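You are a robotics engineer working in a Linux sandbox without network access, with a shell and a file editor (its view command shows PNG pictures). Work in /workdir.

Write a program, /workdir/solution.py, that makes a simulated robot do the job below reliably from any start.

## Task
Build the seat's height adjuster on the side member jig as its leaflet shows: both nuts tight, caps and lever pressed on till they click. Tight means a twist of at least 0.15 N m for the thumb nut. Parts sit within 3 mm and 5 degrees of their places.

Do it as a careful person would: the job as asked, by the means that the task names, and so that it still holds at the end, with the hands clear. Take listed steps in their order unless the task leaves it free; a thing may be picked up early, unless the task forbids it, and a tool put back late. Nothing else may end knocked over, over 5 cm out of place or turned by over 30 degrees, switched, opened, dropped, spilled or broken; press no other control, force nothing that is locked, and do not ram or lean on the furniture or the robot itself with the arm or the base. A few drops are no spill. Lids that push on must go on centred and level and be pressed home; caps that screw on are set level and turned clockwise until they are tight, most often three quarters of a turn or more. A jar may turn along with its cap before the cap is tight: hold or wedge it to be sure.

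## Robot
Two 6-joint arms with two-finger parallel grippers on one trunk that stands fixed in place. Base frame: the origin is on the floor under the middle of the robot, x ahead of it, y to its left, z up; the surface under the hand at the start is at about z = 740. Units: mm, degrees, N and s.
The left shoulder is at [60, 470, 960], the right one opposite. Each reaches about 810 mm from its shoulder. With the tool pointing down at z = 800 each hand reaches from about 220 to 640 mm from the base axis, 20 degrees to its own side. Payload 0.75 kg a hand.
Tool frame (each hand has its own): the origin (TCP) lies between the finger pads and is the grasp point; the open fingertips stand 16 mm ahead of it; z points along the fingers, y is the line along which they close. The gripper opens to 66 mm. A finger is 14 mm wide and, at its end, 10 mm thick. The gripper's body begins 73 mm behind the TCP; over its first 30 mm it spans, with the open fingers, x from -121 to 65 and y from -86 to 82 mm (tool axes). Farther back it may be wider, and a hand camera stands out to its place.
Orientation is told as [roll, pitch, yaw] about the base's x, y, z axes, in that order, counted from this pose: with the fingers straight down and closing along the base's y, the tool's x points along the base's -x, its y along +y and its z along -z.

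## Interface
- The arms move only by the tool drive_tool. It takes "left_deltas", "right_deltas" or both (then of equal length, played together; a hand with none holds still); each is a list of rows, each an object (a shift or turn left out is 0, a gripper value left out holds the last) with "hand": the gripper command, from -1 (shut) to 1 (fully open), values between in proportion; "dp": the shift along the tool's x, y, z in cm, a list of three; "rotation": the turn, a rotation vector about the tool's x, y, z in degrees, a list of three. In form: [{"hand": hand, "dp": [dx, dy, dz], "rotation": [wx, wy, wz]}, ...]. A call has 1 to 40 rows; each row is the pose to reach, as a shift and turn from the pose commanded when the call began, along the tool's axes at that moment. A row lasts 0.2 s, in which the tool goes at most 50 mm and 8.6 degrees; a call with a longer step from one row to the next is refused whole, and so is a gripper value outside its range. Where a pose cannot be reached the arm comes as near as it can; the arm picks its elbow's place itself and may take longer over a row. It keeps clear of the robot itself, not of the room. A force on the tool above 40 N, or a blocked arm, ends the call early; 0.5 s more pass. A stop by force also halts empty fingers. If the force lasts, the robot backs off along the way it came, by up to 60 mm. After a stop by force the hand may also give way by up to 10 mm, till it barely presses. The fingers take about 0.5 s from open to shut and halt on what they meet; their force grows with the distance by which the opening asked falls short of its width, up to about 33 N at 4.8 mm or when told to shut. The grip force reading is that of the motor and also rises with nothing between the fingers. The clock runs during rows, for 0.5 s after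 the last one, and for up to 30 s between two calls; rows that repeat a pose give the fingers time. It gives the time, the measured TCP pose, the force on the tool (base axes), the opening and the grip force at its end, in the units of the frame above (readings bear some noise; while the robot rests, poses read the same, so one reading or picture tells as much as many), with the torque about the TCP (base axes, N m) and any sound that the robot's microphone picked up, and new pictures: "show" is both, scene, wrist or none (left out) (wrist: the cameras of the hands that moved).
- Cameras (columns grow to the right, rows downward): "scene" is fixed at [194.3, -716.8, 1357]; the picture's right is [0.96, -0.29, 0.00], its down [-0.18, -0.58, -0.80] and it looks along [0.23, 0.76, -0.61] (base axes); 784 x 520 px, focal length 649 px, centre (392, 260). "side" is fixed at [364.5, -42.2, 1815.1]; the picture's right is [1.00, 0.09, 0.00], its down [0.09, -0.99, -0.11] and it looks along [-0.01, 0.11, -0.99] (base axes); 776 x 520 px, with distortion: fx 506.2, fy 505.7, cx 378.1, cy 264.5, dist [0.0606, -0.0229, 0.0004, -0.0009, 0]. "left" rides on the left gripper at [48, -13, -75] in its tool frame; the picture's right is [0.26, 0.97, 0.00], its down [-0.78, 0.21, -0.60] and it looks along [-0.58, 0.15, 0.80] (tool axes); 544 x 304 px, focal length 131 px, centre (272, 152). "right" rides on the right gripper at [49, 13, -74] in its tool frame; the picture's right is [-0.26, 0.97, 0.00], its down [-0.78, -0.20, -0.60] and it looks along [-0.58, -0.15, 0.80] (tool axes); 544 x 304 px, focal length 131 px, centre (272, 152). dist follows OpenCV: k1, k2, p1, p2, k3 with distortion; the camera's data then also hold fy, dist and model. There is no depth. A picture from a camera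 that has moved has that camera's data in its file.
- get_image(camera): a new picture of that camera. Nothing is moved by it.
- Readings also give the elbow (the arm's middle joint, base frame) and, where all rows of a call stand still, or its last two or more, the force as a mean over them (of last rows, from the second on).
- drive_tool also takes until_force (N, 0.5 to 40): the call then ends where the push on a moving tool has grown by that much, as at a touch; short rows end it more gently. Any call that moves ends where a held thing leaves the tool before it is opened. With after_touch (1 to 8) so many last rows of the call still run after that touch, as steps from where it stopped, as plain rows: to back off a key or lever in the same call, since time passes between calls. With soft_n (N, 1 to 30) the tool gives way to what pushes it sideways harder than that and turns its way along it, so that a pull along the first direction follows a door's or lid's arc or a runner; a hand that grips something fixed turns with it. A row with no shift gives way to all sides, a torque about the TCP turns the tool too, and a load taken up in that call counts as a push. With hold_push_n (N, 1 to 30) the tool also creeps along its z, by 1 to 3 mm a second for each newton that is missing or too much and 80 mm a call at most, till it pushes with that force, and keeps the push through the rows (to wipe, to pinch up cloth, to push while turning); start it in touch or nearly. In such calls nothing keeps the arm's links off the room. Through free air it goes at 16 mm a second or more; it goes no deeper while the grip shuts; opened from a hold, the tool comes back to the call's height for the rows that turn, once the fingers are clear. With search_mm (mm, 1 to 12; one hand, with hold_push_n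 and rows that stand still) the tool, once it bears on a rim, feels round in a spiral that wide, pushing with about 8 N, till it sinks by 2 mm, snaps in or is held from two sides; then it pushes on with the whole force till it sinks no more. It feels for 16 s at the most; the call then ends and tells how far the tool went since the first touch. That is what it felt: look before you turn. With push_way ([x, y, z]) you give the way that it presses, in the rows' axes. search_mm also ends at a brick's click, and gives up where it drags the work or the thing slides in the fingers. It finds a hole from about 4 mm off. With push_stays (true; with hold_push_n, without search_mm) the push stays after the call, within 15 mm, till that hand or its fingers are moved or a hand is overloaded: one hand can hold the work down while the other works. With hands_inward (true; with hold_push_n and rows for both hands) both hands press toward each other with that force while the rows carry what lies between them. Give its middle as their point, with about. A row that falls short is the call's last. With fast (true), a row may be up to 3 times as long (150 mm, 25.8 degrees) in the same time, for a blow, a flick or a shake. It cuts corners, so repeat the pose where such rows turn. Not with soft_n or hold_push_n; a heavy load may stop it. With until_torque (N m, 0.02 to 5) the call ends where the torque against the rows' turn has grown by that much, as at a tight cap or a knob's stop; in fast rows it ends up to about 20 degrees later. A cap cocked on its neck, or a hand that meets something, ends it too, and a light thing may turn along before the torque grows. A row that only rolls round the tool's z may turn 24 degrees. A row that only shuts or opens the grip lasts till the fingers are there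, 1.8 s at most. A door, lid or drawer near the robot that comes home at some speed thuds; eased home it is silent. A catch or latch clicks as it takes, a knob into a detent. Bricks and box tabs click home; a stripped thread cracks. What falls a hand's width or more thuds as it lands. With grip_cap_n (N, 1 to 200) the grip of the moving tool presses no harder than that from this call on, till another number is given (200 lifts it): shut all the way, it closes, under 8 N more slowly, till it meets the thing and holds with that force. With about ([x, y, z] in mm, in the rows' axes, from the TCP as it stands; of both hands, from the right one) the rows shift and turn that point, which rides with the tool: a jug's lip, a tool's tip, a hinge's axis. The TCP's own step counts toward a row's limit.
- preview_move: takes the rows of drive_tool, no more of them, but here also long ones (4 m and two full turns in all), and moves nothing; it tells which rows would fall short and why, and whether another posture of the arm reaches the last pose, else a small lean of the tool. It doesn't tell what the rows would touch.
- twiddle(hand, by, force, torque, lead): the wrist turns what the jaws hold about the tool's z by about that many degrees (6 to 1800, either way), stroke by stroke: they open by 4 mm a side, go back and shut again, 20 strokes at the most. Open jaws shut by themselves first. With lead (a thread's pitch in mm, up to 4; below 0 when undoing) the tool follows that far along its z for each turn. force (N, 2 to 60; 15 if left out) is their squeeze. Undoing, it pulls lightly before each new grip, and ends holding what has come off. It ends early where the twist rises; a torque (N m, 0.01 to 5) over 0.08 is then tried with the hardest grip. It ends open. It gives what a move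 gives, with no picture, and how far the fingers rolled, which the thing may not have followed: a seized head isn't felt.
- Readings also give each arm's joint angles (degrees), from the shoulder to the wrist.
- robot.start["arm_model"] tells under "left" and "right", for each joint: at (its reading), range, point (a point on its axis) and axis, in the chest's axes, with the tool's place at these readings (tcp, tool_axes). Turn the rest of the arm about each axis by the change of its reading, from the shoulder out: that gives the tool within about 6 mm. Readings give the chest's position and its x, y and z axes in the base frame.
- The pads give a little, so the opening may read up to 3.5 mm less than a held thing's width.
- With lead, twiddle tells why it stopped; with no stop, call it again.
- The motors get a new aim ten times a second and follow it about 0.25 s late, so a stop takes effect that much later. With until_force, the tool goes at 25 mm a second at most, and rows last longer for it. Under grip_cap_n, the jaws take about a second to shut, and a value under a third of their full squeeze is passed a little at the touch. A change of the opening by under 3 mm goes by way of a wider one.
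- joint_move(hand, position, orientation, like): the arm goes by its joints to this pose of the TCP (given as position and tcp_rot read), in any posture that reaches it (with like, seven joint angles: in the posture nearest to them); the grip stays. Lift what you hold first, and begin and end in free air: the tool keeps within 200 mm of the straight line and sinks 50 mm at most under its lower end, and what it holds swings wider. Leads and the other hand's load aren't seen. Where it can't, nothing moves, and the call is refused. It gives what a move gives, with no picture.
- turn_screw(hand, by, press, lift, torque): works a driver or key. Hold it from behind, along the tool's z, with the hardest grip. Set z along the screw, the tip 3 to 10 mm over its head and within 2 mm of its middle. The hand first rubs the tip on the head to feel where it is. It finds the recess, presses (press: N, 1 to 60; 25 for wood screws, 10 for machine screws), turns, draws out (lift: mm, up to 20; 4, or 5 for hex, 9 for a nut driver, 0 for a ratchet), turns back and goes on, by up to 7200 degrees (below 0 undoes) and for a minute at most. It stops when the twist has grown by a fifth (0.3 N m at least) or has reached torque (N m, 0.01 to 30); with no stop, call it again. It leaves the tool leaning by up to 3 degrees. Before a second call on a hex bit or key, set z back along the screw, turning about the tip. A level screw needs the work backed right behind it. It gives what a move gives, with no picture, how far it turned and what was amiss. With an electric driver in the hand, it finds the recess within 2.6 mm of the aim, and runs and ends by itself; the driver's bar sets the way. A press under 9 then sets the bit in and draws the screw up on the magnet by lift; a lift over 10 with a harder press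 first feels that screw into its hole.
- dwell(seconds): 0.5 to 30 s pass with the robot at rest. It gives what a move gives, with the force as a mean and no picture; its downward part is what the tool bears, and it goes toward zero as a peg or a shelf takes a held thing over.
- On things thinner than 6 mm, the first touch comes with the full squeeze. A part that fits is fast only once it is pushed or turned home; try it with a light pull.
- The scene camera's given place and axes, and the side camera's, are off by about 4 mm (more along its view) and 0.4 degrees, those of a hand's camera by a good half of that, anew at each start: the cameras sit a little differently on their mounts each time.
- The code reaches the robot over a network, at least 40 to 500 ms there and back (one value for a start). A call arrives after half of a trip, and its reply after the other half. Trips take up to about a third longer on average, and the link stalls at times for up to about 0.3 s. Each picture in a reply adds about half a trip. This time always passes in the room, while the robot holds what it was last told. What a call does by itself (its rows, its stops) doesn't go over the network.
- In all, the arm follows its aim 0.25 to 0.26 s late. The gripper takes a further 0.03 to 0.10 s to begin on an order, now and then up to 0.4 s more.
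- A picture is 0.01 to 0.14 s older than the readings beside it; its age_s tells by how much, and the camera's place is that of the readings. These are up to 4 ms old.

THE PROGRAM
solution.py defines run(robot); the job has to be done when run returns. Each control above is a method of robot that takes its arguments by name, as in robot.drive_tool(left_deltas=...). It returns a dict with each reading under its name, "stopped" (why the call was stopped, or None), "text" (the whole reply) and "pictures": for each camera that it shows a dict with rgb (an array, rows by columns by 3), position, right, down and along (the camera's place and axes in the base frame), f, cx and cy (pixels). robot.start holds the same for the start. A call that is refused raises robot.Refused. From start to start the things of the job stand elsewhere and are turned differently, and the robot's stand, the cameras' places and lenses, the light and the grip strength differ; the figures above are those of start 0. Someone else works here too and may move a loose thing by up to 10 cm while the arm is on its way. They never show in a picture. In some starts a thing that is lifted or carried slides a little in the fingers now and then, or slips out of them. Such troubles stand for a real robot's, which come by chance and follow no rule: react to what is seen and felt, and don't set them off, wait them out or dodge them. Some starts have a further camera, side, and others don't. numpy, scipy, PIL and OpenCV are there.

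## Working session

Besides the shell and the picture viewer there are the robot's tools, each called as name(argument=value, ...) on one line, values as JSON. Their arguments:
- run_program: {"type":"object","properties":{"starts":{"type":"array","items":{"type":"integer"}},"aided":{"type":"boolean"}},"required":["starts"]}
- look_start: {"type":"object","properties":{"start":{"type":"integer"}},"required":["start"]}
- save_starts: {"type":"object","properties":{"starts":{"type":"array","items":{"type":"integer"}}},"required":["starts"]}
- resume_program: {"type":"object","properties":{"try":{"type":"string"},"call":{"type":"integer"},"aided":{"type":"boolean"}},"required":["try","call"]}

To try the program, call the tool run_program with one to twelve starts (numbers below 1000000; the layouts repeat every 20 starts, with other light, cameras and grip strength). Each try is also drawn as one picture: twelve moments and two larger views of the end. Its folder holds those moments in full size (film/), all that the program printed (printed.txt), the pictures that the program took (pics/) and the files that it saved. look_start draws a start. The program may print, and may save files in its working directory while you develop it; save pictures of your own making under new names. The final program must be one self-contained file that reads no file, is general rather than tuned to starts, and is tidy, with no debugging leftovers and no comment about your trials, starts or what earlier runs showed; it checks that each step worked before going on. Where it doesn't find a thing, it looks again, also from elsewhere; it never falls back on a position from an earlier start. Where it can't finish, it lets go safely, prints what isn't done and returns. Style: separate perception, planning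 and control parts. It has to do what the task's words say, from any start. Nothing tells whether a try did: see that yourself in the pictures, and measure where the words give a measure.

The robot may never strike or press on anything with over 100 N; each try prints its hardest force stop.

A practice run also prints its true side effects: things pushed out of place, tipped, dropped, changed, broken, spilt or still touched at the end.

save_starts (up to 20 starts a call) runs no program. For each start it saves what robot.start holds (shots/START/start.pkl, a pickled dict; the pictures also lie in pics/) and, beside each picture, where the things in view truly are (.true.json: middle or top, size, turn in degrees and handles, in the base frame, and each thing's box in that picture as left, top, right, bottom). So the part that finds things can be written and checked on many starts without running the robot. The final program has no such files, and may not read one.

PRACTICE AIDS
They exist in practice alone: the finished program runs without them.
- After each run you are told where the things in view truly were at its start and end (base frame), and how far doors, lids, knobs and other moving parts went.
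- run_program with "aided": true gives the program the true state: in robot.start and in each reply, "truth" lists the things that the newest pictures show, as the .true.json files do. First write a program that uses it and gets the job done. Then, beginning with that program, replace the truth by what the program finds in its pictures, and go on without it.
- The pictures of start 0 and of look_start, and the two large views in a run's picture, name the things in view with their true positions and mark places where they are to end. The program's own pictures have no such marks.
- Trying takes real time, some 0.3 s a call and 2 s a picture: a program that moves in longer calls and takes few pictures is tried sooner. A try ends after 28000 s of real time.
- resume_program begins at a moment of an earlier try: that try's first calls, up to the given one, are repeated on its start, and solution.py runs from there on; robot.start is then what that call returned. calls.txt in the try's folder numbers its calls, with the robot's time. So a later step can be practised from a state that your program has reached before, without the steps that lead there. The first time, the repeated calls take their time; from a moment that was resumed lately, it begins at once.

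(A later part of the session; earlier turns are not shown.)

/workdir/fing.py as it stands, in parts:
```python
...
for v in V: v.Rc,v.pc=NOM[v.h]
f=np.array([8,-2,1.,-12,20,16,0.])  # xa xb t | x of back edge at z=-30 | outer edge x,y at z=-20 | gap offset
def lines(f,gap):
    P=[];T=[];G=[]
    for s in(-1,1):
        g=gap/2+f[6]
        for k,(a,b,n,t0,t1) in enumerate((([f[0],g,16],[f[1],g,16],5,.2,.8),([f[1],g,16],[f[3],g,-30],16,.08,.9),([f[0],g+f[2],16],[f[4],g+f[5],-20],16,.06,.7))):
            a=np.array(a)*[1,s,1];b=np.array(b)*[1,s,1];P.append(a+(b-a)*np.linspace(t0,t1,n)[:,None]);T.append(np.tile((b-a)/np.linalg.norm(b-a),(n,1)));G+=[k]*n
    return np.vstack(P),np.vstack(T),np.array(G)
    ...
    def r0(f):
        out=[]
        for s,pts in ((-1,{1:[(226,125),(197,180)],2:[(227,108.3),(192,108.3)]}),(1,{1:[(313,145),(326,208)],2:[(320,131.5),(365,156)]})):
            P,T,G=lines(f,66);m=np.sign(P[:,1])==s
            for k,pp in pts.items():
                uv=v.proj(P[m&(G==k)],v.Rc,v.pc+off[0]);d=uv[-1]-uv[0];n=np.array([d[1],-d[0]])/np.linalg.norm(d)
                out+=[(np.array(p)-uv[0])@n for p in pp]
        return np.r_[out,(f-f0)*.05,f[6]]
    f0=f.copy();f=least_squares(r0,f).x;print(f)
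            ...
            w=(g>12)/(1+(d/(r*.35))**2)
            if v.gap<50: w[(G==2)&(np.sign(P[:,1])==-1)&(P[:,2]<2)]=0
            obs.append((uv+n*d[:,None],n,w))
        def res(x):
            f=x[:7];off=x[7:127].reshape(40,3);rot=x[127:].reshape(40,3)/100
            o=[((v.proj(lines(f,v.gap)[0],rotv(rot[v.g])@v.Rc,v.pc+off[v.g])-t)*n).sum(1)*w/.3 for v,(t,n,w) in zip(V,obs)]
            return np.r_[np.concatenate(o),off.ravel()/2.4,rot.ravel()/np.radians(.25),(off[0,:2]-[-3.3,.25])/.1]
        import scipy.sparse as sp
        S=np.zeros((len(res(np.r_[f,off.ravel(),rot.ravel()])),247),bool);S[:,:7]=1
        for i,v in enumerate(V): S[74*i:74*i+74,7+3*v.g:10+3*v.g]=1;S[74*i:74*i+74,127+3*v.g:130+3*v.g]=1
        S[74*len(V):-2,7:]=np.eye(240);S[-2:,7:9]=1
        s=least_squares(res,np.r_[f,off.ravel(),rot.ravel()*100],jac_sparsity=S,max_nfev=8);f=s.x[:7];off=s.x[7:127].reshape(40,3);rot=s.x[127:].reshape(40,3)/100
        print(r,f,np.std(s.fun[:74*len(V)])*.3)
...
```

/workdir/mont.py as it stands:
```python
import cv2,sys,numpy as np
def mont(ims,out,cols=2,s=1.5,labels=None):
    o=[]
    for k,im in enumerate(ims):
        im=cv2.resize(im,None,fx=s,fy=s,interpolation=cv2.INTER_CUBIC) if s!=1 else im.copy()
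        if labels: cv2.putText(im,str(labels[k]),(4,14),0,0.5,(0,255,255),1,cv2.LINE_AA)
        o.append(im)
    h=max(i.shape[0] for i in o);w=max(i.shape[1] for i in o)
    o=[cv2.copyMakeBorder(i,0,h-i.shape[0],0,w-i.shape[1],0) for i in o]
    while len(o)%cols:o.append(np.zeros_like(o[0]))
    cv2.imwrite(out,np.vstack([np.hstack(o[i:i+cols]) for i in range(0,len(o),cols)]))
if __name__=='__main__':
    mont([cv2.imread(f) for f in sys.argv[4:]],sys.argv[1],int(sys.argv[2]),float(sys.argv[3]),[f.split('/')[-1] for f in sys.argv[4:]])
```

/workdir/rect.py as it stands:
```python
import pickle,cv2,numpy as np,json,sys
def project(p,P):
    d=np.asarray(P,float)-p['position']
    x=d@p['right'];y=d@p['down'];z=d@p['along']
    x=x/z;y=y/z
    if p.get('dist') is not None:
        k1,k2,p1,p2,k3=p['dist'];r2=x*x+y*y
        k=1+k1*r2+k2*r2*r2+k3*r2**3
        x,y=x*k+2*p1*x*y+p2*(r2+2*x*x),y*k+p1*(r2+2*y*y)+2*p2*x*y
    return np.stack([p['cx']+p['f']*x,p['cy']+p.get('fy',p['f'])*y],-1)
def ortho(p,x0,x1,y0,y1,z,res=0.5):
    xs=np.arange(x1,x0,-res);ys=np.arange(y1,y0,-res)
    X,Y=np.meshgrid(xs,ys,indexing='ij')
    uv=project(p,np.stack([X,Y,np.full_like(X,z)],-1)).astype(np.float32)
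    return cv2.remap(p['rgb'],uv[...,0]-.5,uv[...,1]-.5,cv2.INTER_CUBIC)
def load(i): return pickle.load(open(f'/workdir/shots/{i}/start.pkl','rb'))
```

View /workdir/v/a.png

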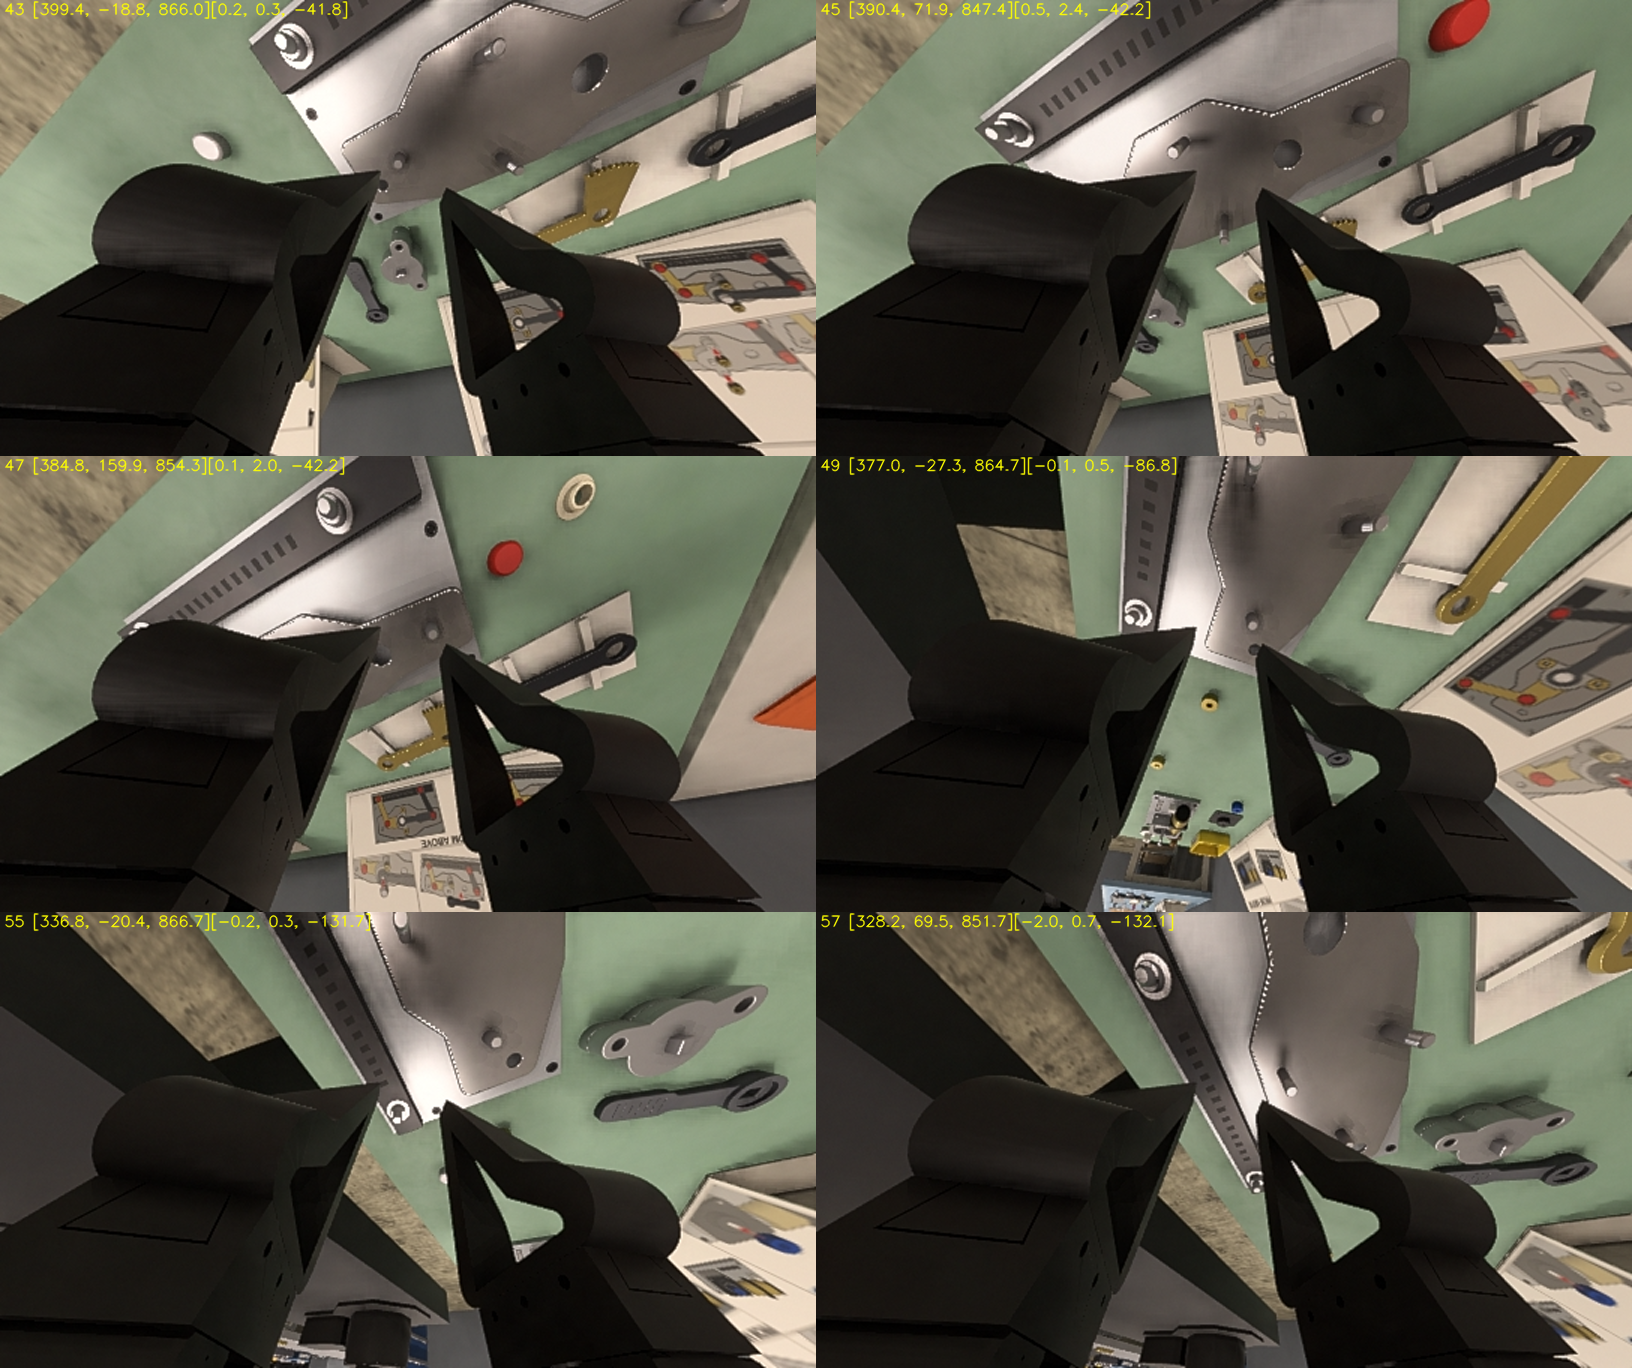

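```bash
cd /workdir && cat > lay.py <<'E'
import json,glob,numpy as np,cv2
def truth(s):
    T={}
    for f in sorted(glob.glob(f'/workdir/shots/{s}/pics/*.true.json')):
        for t in json.load(open(f))['things']: T[(t['name'],tuple(t['centre']))]=t
    return list(T.values())
if __name__=='__main__':
    from mont import mont
    ims=[];names=set()
    for s in range(20):
        im=np.full((300,480,3),255,np.uint8);k=.36
        px=lambda x,y:(int((600-y)*k),int((930-x)*k))
        for sy in(470,-470): cv2.circle(im,px(60,sy),int(598*k),(200,200,200))
        for t in truth(s):
            names.add((t['name'],tuple(t['size']),t['foot_top_z'][0]))
            x,y,_=t['centre'];a=np.radians(t['yaw']);R=np.array([[np.cos(a),-np.sin(a)],[np.sin(a),np.cos(a)]])
            P=np.array([[-1,-1],[1,-1],[1,1],[-1,1]])*np.array(t['size'][:2])/2@R.T+[x,y]
            c={'retaining cap':(0,0,255),'pivot bush':(255,160,0),'thumb nut':(0,160,200),'hub cap':(200,0,200),'toothed link':(0,160,200),'ratchet unit':(0,130,0)}.get(t['name'],(0,0,0))
            cv2.polylines(im,[np.array([px(*p) for p in P])],True,c)
        cv2.rectangle(im,(0,0),(479,299),(0,0,0));cv2.putText(im,str(s),(5,290),0,.6,(0,0,0));ims.append(im)
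    mont(ims,'v/a.png',4,1);print(*sorted(names),sep='\n')
E
python3 lay.py
```

```text
('front link', (131.0, 32.0, 6.0), 752.0)
('gearbox cover', (72.0, 72.0, 16.0), 740.0)
('height adjuster leaflet', (420.0, 193.0, 265.0), 740.0)
('height lever', (147.0, 38.0, 16.0), 740.0)
('hub cap', (26.0, 26.0, 14.0), 740.0)
('knurled nut', (26.0, 26.0, 16.0), 740.0)
('link pad', (340.0, 90.0, 12.0), 740.0)
('pivot bush', (24.0, 24.0, 10.0), 740.0)
('ratchet unit', (53.0, 94.0, 41.0), 740.0)
('retaining cap', (24.0, 24.0, 14.0), 740.0)
('thumb nut', (22.0, 22.0, 16.0), 740.0)
('toothed link', (152.0, 70.0, 6.0), 752.0)
```

View /workdir/v/a.png

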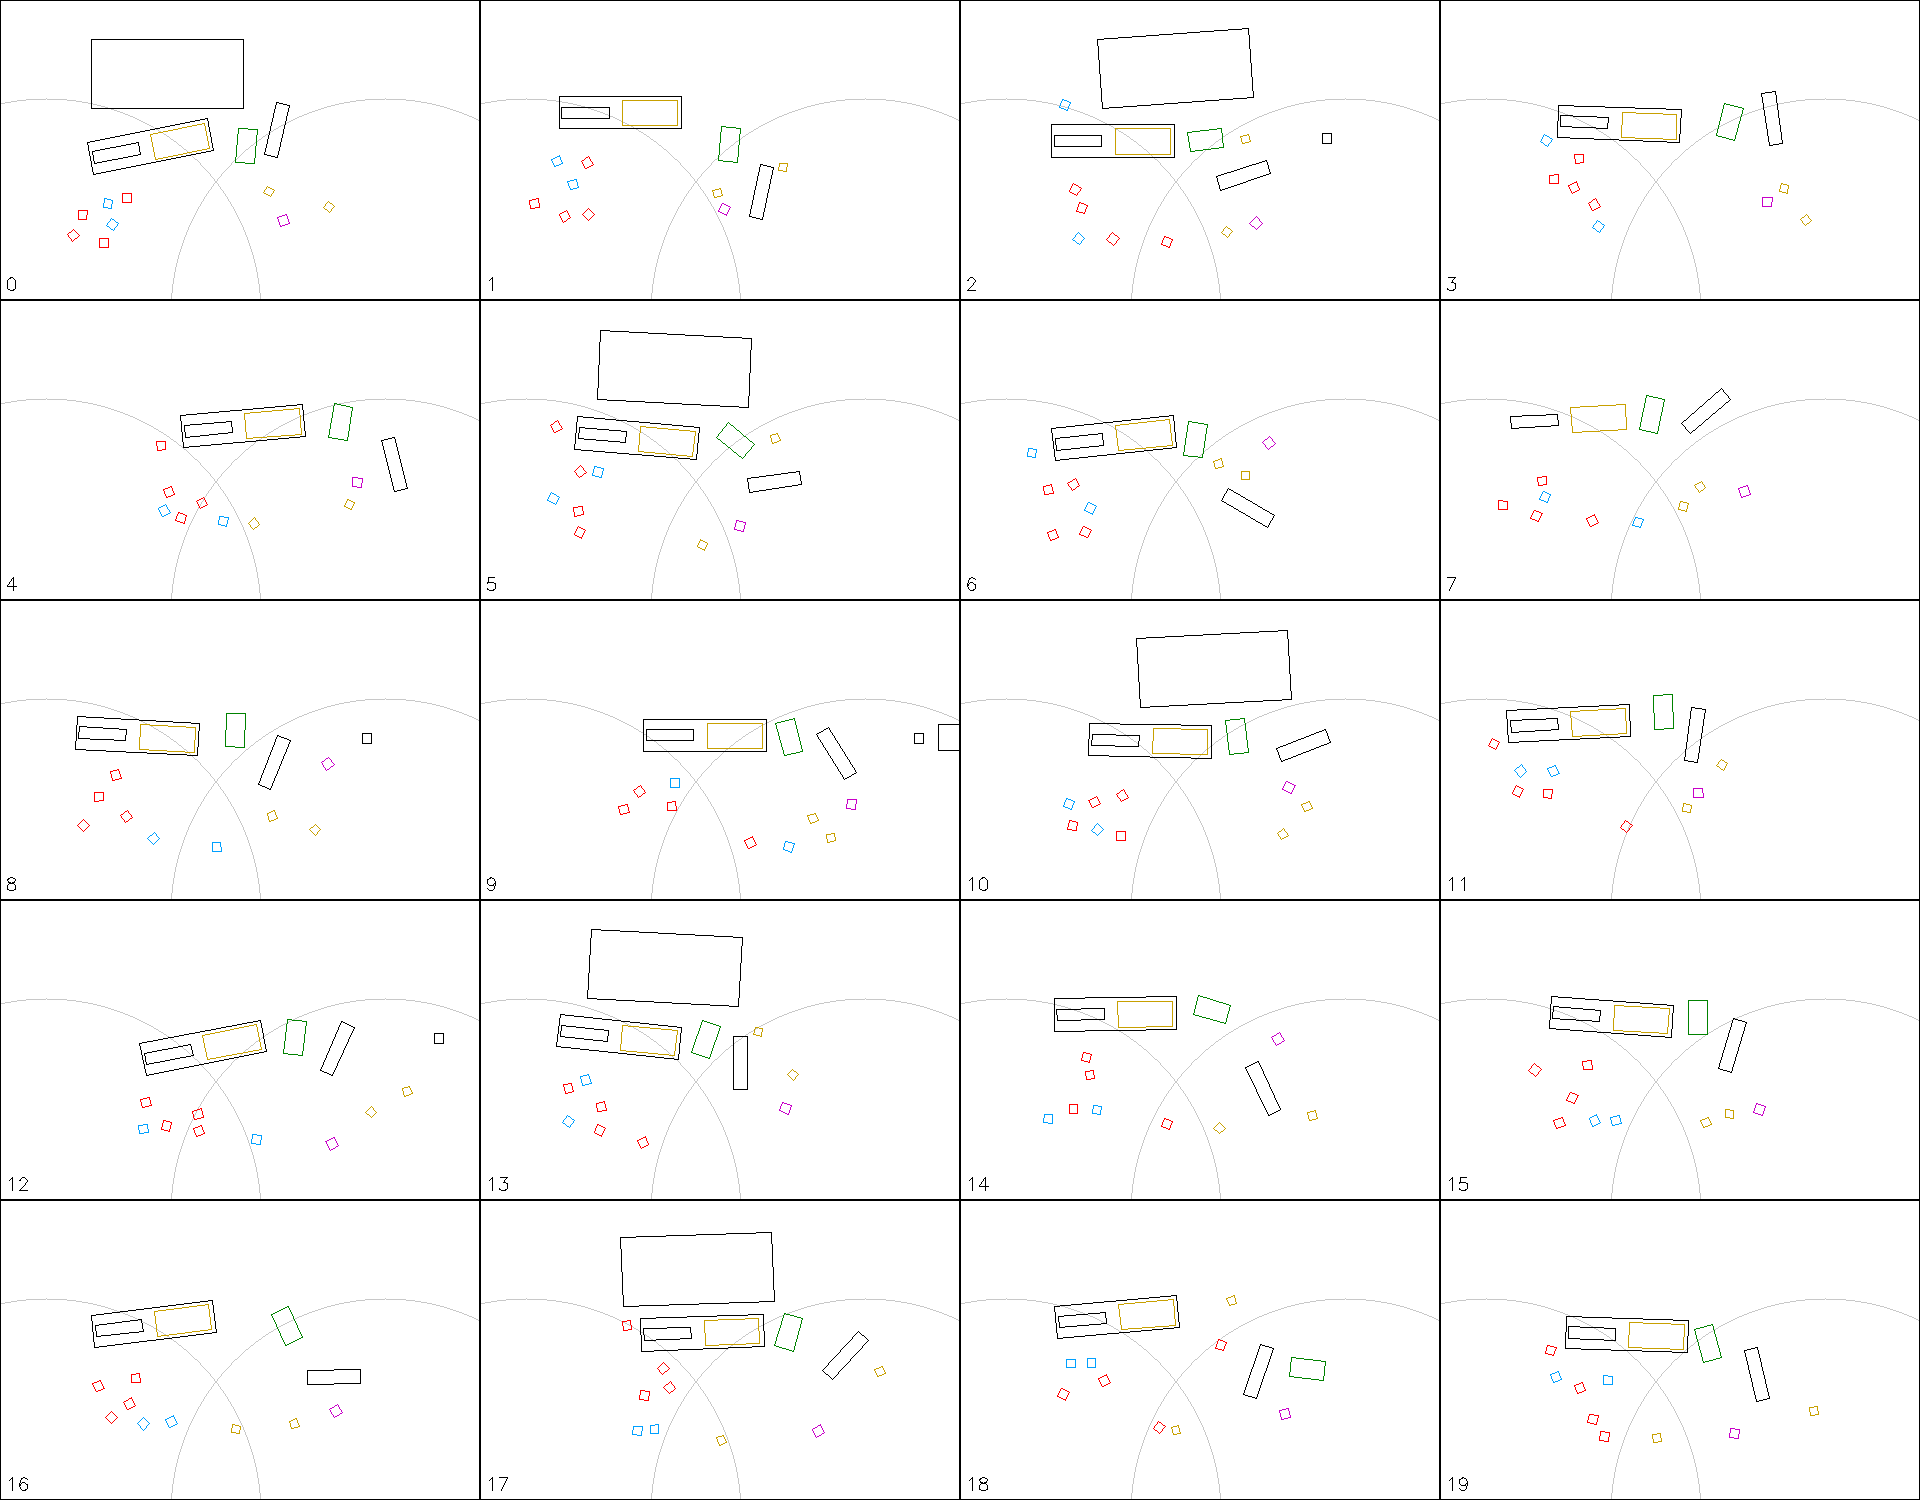

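```bash
cd /workdir && python3 - <<'E'
import pickle,cv2,numpy as np
from mont import mont
from rect import load
L=pickle.load(open('runs/003_start0/log.pkl','rb'))
L4=pickle.load(open('runs/004_start0/log.pkl','rb'))
print([(k,L[k]['left_finger_gap']) for k in range(len(L)) if L[k].get('pictures')])
def g(im):
    im=(255*(im[90:250,160:390,::-1]/255.)**.5).astype(np.uint8);return cv2.resize(im,None,fx=4,fy=4,interpolation=cv2.INTER_CUBIC)
mont([g(L[6]['pictures']['left']['rgb']),g(L[17]['pictures']['left']['rgb']),g(L[19]['pictures']['left']['rgb']),g(load(3)['pictures']['right']['rgb'])],'v/a.png',2,1)
E
```

```text
[(0, 66.0), (3, 66.0), (4, 66.0), (5, 66.0), (6, 66.0), (7, 66.0), (8, 66.0), (9, 66.0), (10, 66.0), (11, 66.0), (13, 66.0), (14, 66.0), (15, 66.0), (16, 66.0), (17, 49.9), (18, 32.8), (19, 25.0), (20, 15.9), (21, 0.0)]
```

View /workdir/v/a.png

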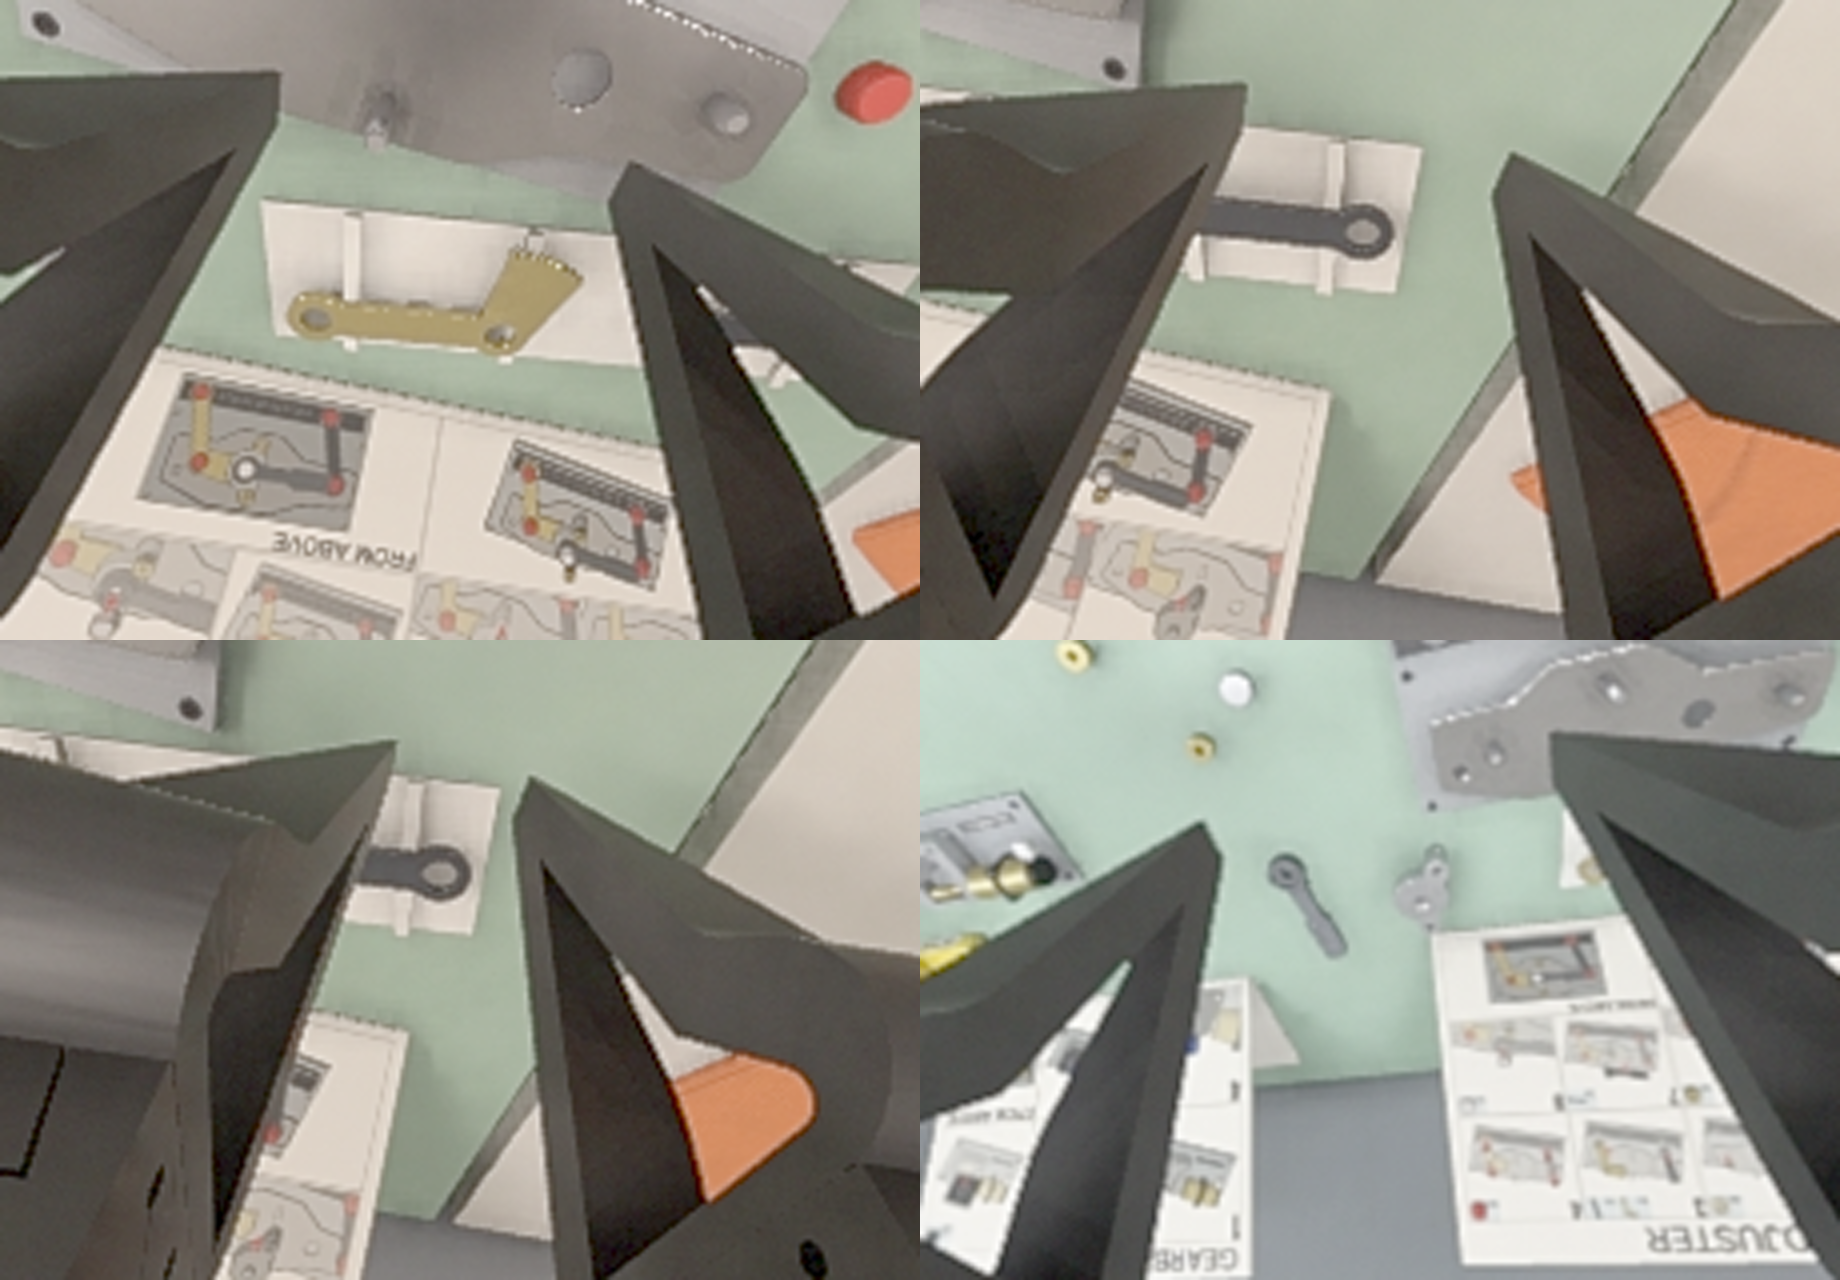

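```bash
cd /workdir && python3 - <<'E'
s=open('fing.py').read()
s=s.replace("f=np.array([8,-2,1.,-12,20,16,0.])","f=np.array([8,-2,1.,-12,20,16,0.,16,0])")
s=s.replace("(([f[0],g,16],[f[1],g,16],5,.2,.8),([f[1],g,16],[f[3],g,-30],16,.08,.9),([f[0],g+f[2],16],[f[4],g+f[5],-20],16,.06,.7))","(([f[0],g,f[7]],[f[1],g,f[7]],5,.2,.8),([f[1],g,f[7]],[f[3],g+f[8],-30],16,.08,.8),([f[0],g+f[2],f[7]],[f[4],g+f[5],-20],16,.06,.55))")
s=s.replace("f=x[:7];off=x[7:127].reshape(40,3);rot=x[127:].reshape(40,3)/100","f=x[:9];off=x[9:129].reshape(40,3);rot=x[129:].reshape(40,3)/100")
s=s.replace("f=s.x[:7];off=s.x[7:127].reshape(40,3);rot=s.x[127:].reshape(40,3)/100","f=s.x[:9];off=s.x[9:129].reshape(40,3);rot=s.x[129:].reshape(40,3)/100")
s=s.replace(",247),bool);S[:,:7]=1",",249),bool);S[:,:9]=1").replace("7+3*v.g:10+3*v.g","9+3*v.g:12+3*v.g").replace("127+3*v.g:130+3*v.g","129+3*v.g:132+3*v.g").replace("-2,7:]","-2,9:]").replace("S[-2:,7:9]","S[-2:,9:11]")
s=s.replace("(f-f0)*.05,f[6]]","(f-f0)*.05,f[6],f[7]-16,f[8]]").replace("max_nfev=8","max_nfev=25,x_scale='jac',tr_options=dict(atol=1e-10,btol=1e-10)")
s=s.replace("(G==2)&(np.sign(P[:,1])==-1)&(P[:,2]<2)]=0","(G==2)&(np.sign(P[:,1])==-1)&(P[:,2]<2)]=0\n            if v.gap<30: w[(G<2)&(np.sign(P[:,1])==-1)]=0")
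open('fing2.py','w').write(s)
E
time python3 fing2.py
```

```text
{'left': (array([[ 0.26, -0.78, -0.58],
       [ 0.97,  0.21,  0.15],
       [-0.  , -0.6 ,  0.8 ]]), array([ 47.61, -12.57, -73.84])), 'right': (array([[-0.26, -0.78, -0.58],
       [ 0.97, -0.21, -0.15],
       [ 0.  , -0.6 ,  0.8 ]]), array([ 47.67,  12.6 , -74.67]))} [0.39 0.37 0.28]
[  8.51  -1.73  -1.35 -12.72  12.52  26.14   0.51  15.99   0.97]
3 [  7.65  -1.7    2.98 -16.92  16.59  14.96   0.24  17.89   3.58] 0.12457150458546437
3 [  7.75  -1.79   2.43 -17.88  15.84  17.23   0.17  17.61   4.21] 0.12226134494365516
2 [  7.77  -1.82   2.32 -18.04  15.67  17.72   0.16  17.55   4.3 ] 0.10541702192675938
2 [  7.79  -1.81   2.3  -18.07  15.65  17.8    0.16  17.52   4.32] 0.10348153078813906
1.5 [  7.78  -1.82   2.32 -18.09  15.63  17.82   0.16  17.5    4.33] 0.09612455128110854
1.5 [  7.78  -1.82   2.33 -18.09  15.64  17.81   0.16  17.49   4.33] 0.09593009145133981
[-3.3  -0.07 -0.27] [0.13 0.11 0.05] [-0.13  0.04 -0.88] [0.2  0.32 0.88] [1.84 1.24 1.91] [0.13 0.1  0.14]
real	0m22.478s
user	0m21.811s
sys	0m0.694s
```

View /workdir/v/a.png

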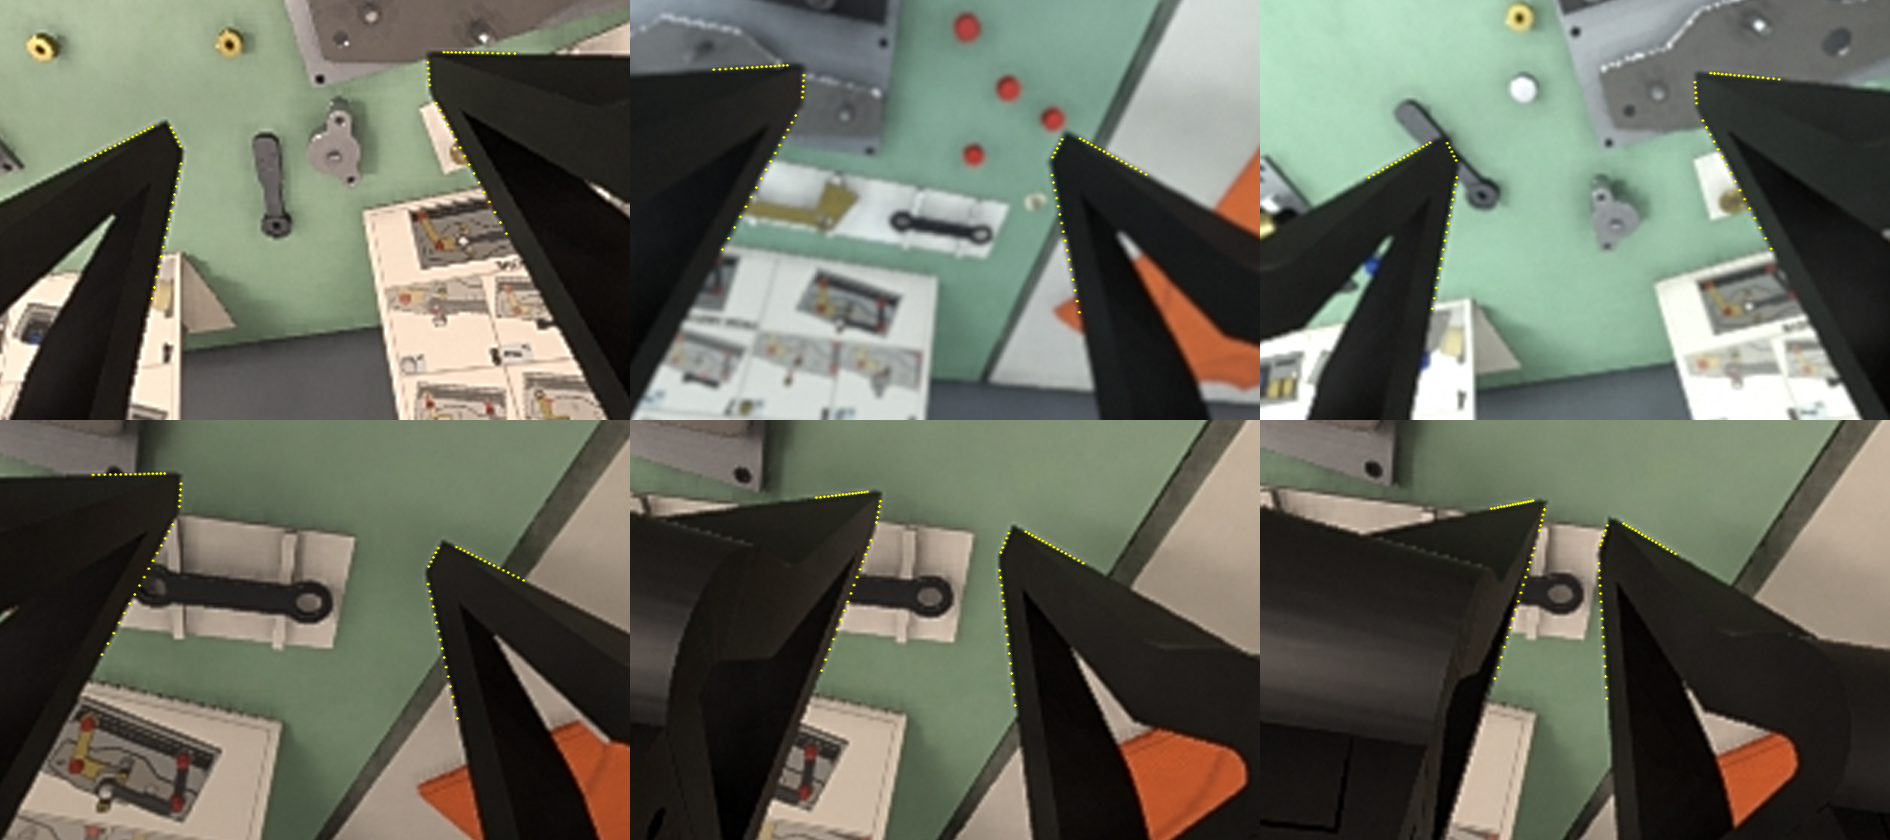

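```bash
cd /workdir
python3 - <<'E'
from rect import load
import numpy as np
np.set_printoptions(precision=3,suppress=True,linewidth=200)
for s in (0,7):
  d=load(s)
  for h in('left','right'):
    m=d['arm_model'][h]
    print(h,{k:v for k,v in m.items()})
  print(d['chest position'],d['chest axes'])
print([ (load(s)['chest position'],load(s)['left_position'],load(s)['right_position']) for s in range(20)])
print(load(0)['text'][:1500])
E
cat runs/006_start0/calls.txt | head -5; cat solution.py | tail -30
```

```text
left {'at': [23.29, 11.09, 0.01, 82.28, 0.15, 87.26, 23.17], 'range': [[-175.0, 175.0], [-104.0, 70.0], [0.0, 0.0], [2.0, 178.0], [-175.0, 175.0], [-105.0, 126.0], [-175.0, 175.0]], 'point': [[60.0, 470.0, -48.0], [60.0, 470.0, 0.0], [60.0, 470.0, 0.0], [166.7, 424.1, 283.0], [350.0, 345.2, 271.2], [441.7, 305.7, 265.3], [440.6, 305.9, 160.6]], 'axis': [[0.0, 0.0, -1.0], [0.3953, 0.9185, 0.0], [0.0, 0.0, 0.0], [0.3953, 0.9185, 0.0], [-0.9169, 0.3947, 0.0587], [0.3952, 0.9186, -0.0026], [0.011, -0.0019, 0.9999]], 'slides': [False, False, False, False, False, False, False], 'tcp': [439.6, 306.1, 65.6], 'tool_axes': [[-0.9999, 0.0011, 0.0102], [0.0012, 1.0, 0.0019], [-0.0102, 0.0019, -0.9999]]}
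right {'at': [55.09, 32.91, 0.0, 48.06, 0.09, 99.86, 54.93], 'range': [[-175.0, 175.0], [-104.0, 70.0], [0.0, 0.0], [2.0, 178.0], [-175.0, 175.0], [-105.0, 126.0], [-175.0, 175.0]], 'point': [[60.0, -470.0, -48.1], [60.0, -470.0, 0.0], [60.0, -470.0, 0.0], [181.9, -295.3, 219.5], [294.9, -133.3, 250.9], [351.5, -52.4, 266.6], [350.5, -53.5, 161.8]], 'axis': [[0.0, 0.0, 1.0], [-0.82, 0.5723, 0.0], [0.0, 0.0, 0.0], [-0.82, 0.5723, 0.0], [0.5652, 0.8099, 0.1569], [-0.8202, 0.5721, 0.0016], [-0.0096, -0.011, -0.9999]], 'slides': [False, False, False, False, False, False, False], 'tcp': [349.6, -54.6, 66.8], 'tool_axes': [[-1.0, -0.0022, 0.0089], [-0.0023, 0.9999, -0.011], [-0.0088, -0.011, -0.9999]]}
[-0.1, 0.0, 960.1] [[1.0, 0.0, 0.0], [0.0, 1.0, 0.0], [0.0, 0.0, 1.0]]
left {'at': [49.37, 2.22, 0.0, 78.2, 0.05, 100.28, 49.28], 'range': [[-175.0, 175.0], [-104.0, 70.0], [0.0, 0.0], [2.0, 178.0], [-175.0, 175.0], [-105.0, 126.0], [-175.0, 175.0]], 'point': [[60.0, 470.0, -48.0], [60.0, 470.0, 0.0], [60.0, 470.0, 0.0], [106.3, 416.0, 297.5], [234.7, 266.4, 330.8], [298.9, 191.5, 347.4], [298.0, 192.4, 242.7]], 'axis': [[0.0, 0.0, -1.0], [0.7589, 0.6512, 0.0], [0.0, 0.0, 0.0], [0.7589, 0.6512, 0.0], [-0.6421, 0.7483, -0.1665], [0.759, 0.6511, -0.0008], [0.0085, -0.0086, 0.9999]], 'slides': [False, False, False, False, False, False, False], 'tcp': [297.3, 193.3, 147.7], 'tool_axes': [[-1.0, 0.0009, 0.0077], [0.001, 1.0, 0.0086], [-0.0077, 0.0086, -0.9999]]}
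right {'at': [54.99, 31.62, 0.0, 55.33, 0.07, 93.86, 54.9], 'range': [[-175.0, 175.0], [-104.0, 70.0], [0.0, 0.0], [2.0, 178.0], [-175.0, 175.0], [-105.0, 126.0], [-175.0, 175.0]], 'point': [[60.0, -470.0, -48.1], [60.0, -470.0, 0.0], [60.0, -470.0, 0.0], [179.3, -299.7, 224.3], [293.9, -136.1, 234.9], [351.2, -54.3, 240.3], [350.2, -55.4, 135.5]], 'axis': [[0.0, 0.0, 1.0], [-0.819, 0.5737, 0.0], [0.0, 0.0, 0.0], [-0.819, 0.5737, 0.0], [0.5729, 0.8179, 0.0533], [-0.8191, 0.5737, 0.0013], [-0.0091, -0.0108, -0.9999]], 'slides': [False, False, False, False, False, False, False], 'tcp': [349.5, -56.5, 40.5], 'tool_axes': [[-1.0, -0.0007, 0.0083], [-0.0008, 0.9999, -0.0108], [-0.0083, -0.0108, -0.9999]]}
[-0.1, 0.2, 960.1] [[1.0, 0.0, 0.0], [0.0, 1.0, 0.0], [0.0, 0.0, 1.0]]
[([-0.1, 0.0, 960.1], [439.8, 306.1, 1025.6], [349.6, -54.6, 1026.8]), ([-0.0, -0.0, 960.0], [388.6, 282.7, 1057.2], [351.1, -44.5, 998.7]), ([-0.2, -0.1, 959.9], [329.8, 129.3, 1017.3], [337.2, -108.1, 978.0]), ([-0.0, 0.1, 960.1], [333.2, 119.5, 1045.0], [307.4, -175.1, 1079.9]), ([0.0, -0.0, 959.9], [352.7, 24.4, 975.0], [349.8, -314.9, 1022.5]), ([-0.1, -0.1, 960.1], [337.0, 248.1, 1106.8], [348.3, -60.4, 976.6]), ([0.1, 0.1, 960.1], [350.5, 228.7, 1043.9], [331.8, -124.3, 1049.9]), ([-0.1, 0.2, 960.1], [297.2, 193.0, 1107.6], [349.5, -56.6, 1000.6]), ([-0.2, 0.1, 959.9], [360.1, 213.2, 1055.4], [331.5, -123.7, 1015.3]), ([0.2, -0.1, 960.2], [354.3, -2.5, 975.7], [365.1, -476.4, 1053.2]), ([-0.2, -0.1, 959.9], [337.3, 107.5, 1027.2], [359.3, -215.1, 1037.5]), ([0.0, -0.0, 960.1], [384.5, 290.4, 1027.9], [281.8, -68.9, 1061.8]), ([-0.0, 0.1, 960.0], [350.7, 49.6, 1016.9], [314.2, -353.0, 1012.8]), ([0.1, -0.1, 960.0], [338.7, 246.1, 1029.4], [344.6, -78.1, 976.6]), ([-0.1, 0.1, 960.0], [320.1, 152.0, 1024.7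], [334.2, -117.4, 1038.9]), ([0.1, 0.2, 960.0], [381.5, 171.1, 978.2], [271.0, -103.5, 1078.7]), ([-0.1, 0.1, 960.0], [314.4, 164.3, 1059.0], [272.3, -100.0, 1069.3]), ([0.0, -0.0, 960.0], [337.1, 107.1, 976.7], [345.0, -236.0, 1027.1]), ([0.1, 0.0, 959.9], [338.0, 107.1, 1044.8], [368.4, -198.2, 1040.1]), ([-0.1, 0.1, 959.9], [266.9, 114.7, 1085.7], [317.2, -157.7, 1028.3])]
t: 0.0
left_position: [439.8, 306.1, 1025.6]
left_tcp_rot: [0.1, 0.6, -0.1]
left_wrist_force: [1.7, -0.7, 0.0]
left_ft_torque: [0.04, 0.06, 0.01]
left_finger_gap: 66.0
left_gripper_force: 0.1
left_joint angles: [23.3, 11.1, 0.0, 82.3, 0.1, 87.3, 23.2]
left_elbow: [167.3, 424.3, 1243.5]
right_position: [349.6, -54.6, 1026.8]
right_tcp_rot: [-0.6, 0.5, 0.1]
right_wrist_force: [0.9, 0.8, 0.4]
right_ft_torque: [-0.06, 0.0, -0.02]
right_finger_gap: 65.9
right_gripper_force: 0.0
right_joint angles: [55.1, 32.9, 0.0, 48.1, 0.1, 99.9, 54.9]
right_elbow: [185.3, -295.6, 1178.4]
chest position: [-0.1, 0.0, 960.1]
chest axes: [[1.0, 0.0, 0.0], [0.0, 1.0, 0.0], [0.0, 0.0, 1.0]]
1 2.3 s joint_move
2 3.5 s joint_move
3 4.7 s drive_tool
4 5.9 s drive_tool
5 6.8 s drive_tool
    def line(s,p,R,step=30,turn=7):
        p=np.array(p,float);w=logR(R@s.cR.T)
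        n=int(max(1,np.ceil(np.linalg.norm(p-s.cp)/step),np.ceil(np.degrees(np.linalg.norm(w))/turn)))
        return [(s.cp+(p-s.cp)*k/n,rotv(w*k/n)@s.cR) for k in range(1,n+1)]
    def go(s,p,e=(0,0,0),hold=1,step=30,**kw):
        P=s.line(p,rpy(e),step); return s.send(P+[P[-1]]*hold,**kw)
    def goq(s,q,hold=1,**kw):
        p,R,_=s.K.fk(q); P=s.line(p,R); return s.send(P+[P[-1]]*hold,**kw)
def run(robot):
    g=Rig(robot); g.keep(robot.start,'start')
    a=Arm(g,'left')
    def jm(a,p,e):
        r=g.keep(robot.joint_move(hand=a.h,position=list(map(float,p)),orientation=list(map(float,e))),'jm')
        a.cp=np.array(p,float);a.cR=rpy(e);LOG[-1].update(h=a.h,cp=a.cp.copy(),cR=a.cR.copy())
    jm(Arm(g,'right'),[300,-450,1000],[0,0,0])
    jm(a,[400,120,900],[0,0,0])
    q=a.qc(); s=np.radians([1,1,-1,1,1,1])
    for rep in range(2):
        a.goq(q-4*s,tag='pre'); a.goq(q,tag='pre')
        for k in range(1,41): a.goq(q+s*k*.05,tag=f'small{rep}',hold=0)
    for k in range(6): a.goq(q+s*2,tag='rest',hold=0)
    g.keep(robot.dwell(seconds=5),'dwell');LOG[-1].update(h=a.h,cp=a.cp.copy(),cR=a.cR.copy())
    # decaying dither
    A=np.radians([.5,1.8,1.1,.5,.7,.5])
    for rep in range(8):
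        a.goq(q+s*3*(-1)**rep,tag='pre')
        n=10 if rep<4 else 20
        P=[a.K.fk(q+s/abs(s)*A*(-1)**k*(1-k/n))[:2] for k in range(n+1) for _ in range(1 if rep%4<2 else 2)][:39]
        a.send(P+[a.K.fk(q)[:2]],tag='dither')
    save()
```

```bash
mkdir -p /workdir/src && cd /workdir && python3 - <<'E'
import pickle
x=pickle.load(open('ba2.pkl','rb'))
for e in x:
    if isinstance(e,dict): print({k:round(float(v),2) for k,v in e.items()})
    else: print(type(e),len(e))
E
cat kin3.py | head -0; python3 kin3.py 2>&1 | sed -n 3,6p; cat mont.py
```

```text
<class 'list'> 46
{'bx': 89.37, 'by': 149.58, 'bz': 10.0, 'mz': 25.77, 'rz': 25.73, 'rx0': -79.74, 'rx1': -50.44, 'ry0': -145.01, 'ry1': 139.84, 'sx': -65.05, 'sy0': -84.77, 'sp': 11.03, 'sw': 2.47, 'sl': 3.98, 'box0': -32.0, 'box1': 82.0, 'boy': 140.0, 'bor': 4.73, 'boz': 10.57, 'h1x': 35.79, 'h1y': 61.93, 'h1r': 10.87, 'h2x': 45.91, 'h2y': -112.15, 'h2r': 5.9, 'm0x': 8.94, 'm0y': 146.22, 'm1x': 4.29, 'm1y': 60.29, 'm2x': -23.99, 'm2y': 20.44, 'm3x': -23.98, 'm3y': -41.16, 'm4x': -2.44, 'm4y': -70.84, 'm5x': -2.16, 'm5y': -129.68, 'm6x': 61.1, 'm6y': -129.52, 'm7x': 83.71, 'm7y': -60.28, 'm8x': 83.59, 'm8y': 30.87, 'm9x': 65.89, 'm9y': 70.72, 'm10x': 57.58, 'm10y': 146.04, 'p0x': 30.1, 'p0y': 114.98, 'p1x': 30.12, 'p1y': -85.14, 'p2x': -64.97, 'p2y': 85.08, 'p3x': -64.92, 'p3y': -115.14, 'p4x': 66.04, 'p4y': -6.09, 'p5x': -5.83, 'p5y': -6.12, 'pz': 46.05, 'pr': 3.28, 'sz': 66.2, 'sr': 2.91, 'wr': 11.64, 'wz': 28.13, 'cr': 8.11, 'cz': 34.31, 'qz': 45.99, 'pR': 5.0, 'sR': 4.0}
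1 [-1.39 -2.08  1.88  2.55  1.32  1.39 -3.23  0.25  4.95 -0.06  0.05  0.51 -2.36  2.25  0.62  0.99 -2.38  0.    0.    0.    0.    0.    0.    0.    0.    0.    0.    0.    0.    0.    0.    0.    0.  ] 
 rms [0.37 0.32 0.18 0.23 0.36 0.15]
2 [-1.39 -2.14  1.91  2.55  1.37  1.42 -3.37  0.26  5.23 -0.06 -0.01  0.53 -2.42  2.3   0.62  1.02 -2.44  0.42 -0.07  1.11 -0.08  0.    0.    0.    0.    0.    0.    0.    0.    0.    0.    0.    0.  ] 
 rms [0.37 0.32 0.18 0.23 0.35 0.15]
import cv2,sys,numpy as np
def mont(ims,out,cols=2,s=1.5,labels=None):
    o=[]
    for k,im in enumerate(ims):
        im=cv2.resize(im,None,fx=s,fy=s,interpolation=cv2.INTER_CUBIC) if s!=1 else im.copy()
        if labels: cv2.putText(im,str(labels[k]),(4,14),0,0.5,(0,255,255),1,cv2.LINE_AA)
        o.append(im)
    h=max(i.shape[0] for i in o);w=max(i.shape[1] for i in o)
    o=[cv2.copyMakeBorder(i,0,h-i.shape[0],0,w-i.shape[1],0) for i in o]
    while len(o)%cols:o.append(np.zeros_like(o[0]))
    cv2.imwrite(out,np.vstack([np.hstack(o[i:i+cols]) for i in range(0,len(o),cols)]))
if __name__=='__main__':
    mont([cv2.imread(f) for f in sys.argv[4:]],sys.argv[1],int(sys.argv[2]),float(sys.argv[3]),[f.split('/')[-1] for f in sys.argv[4:]])
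```

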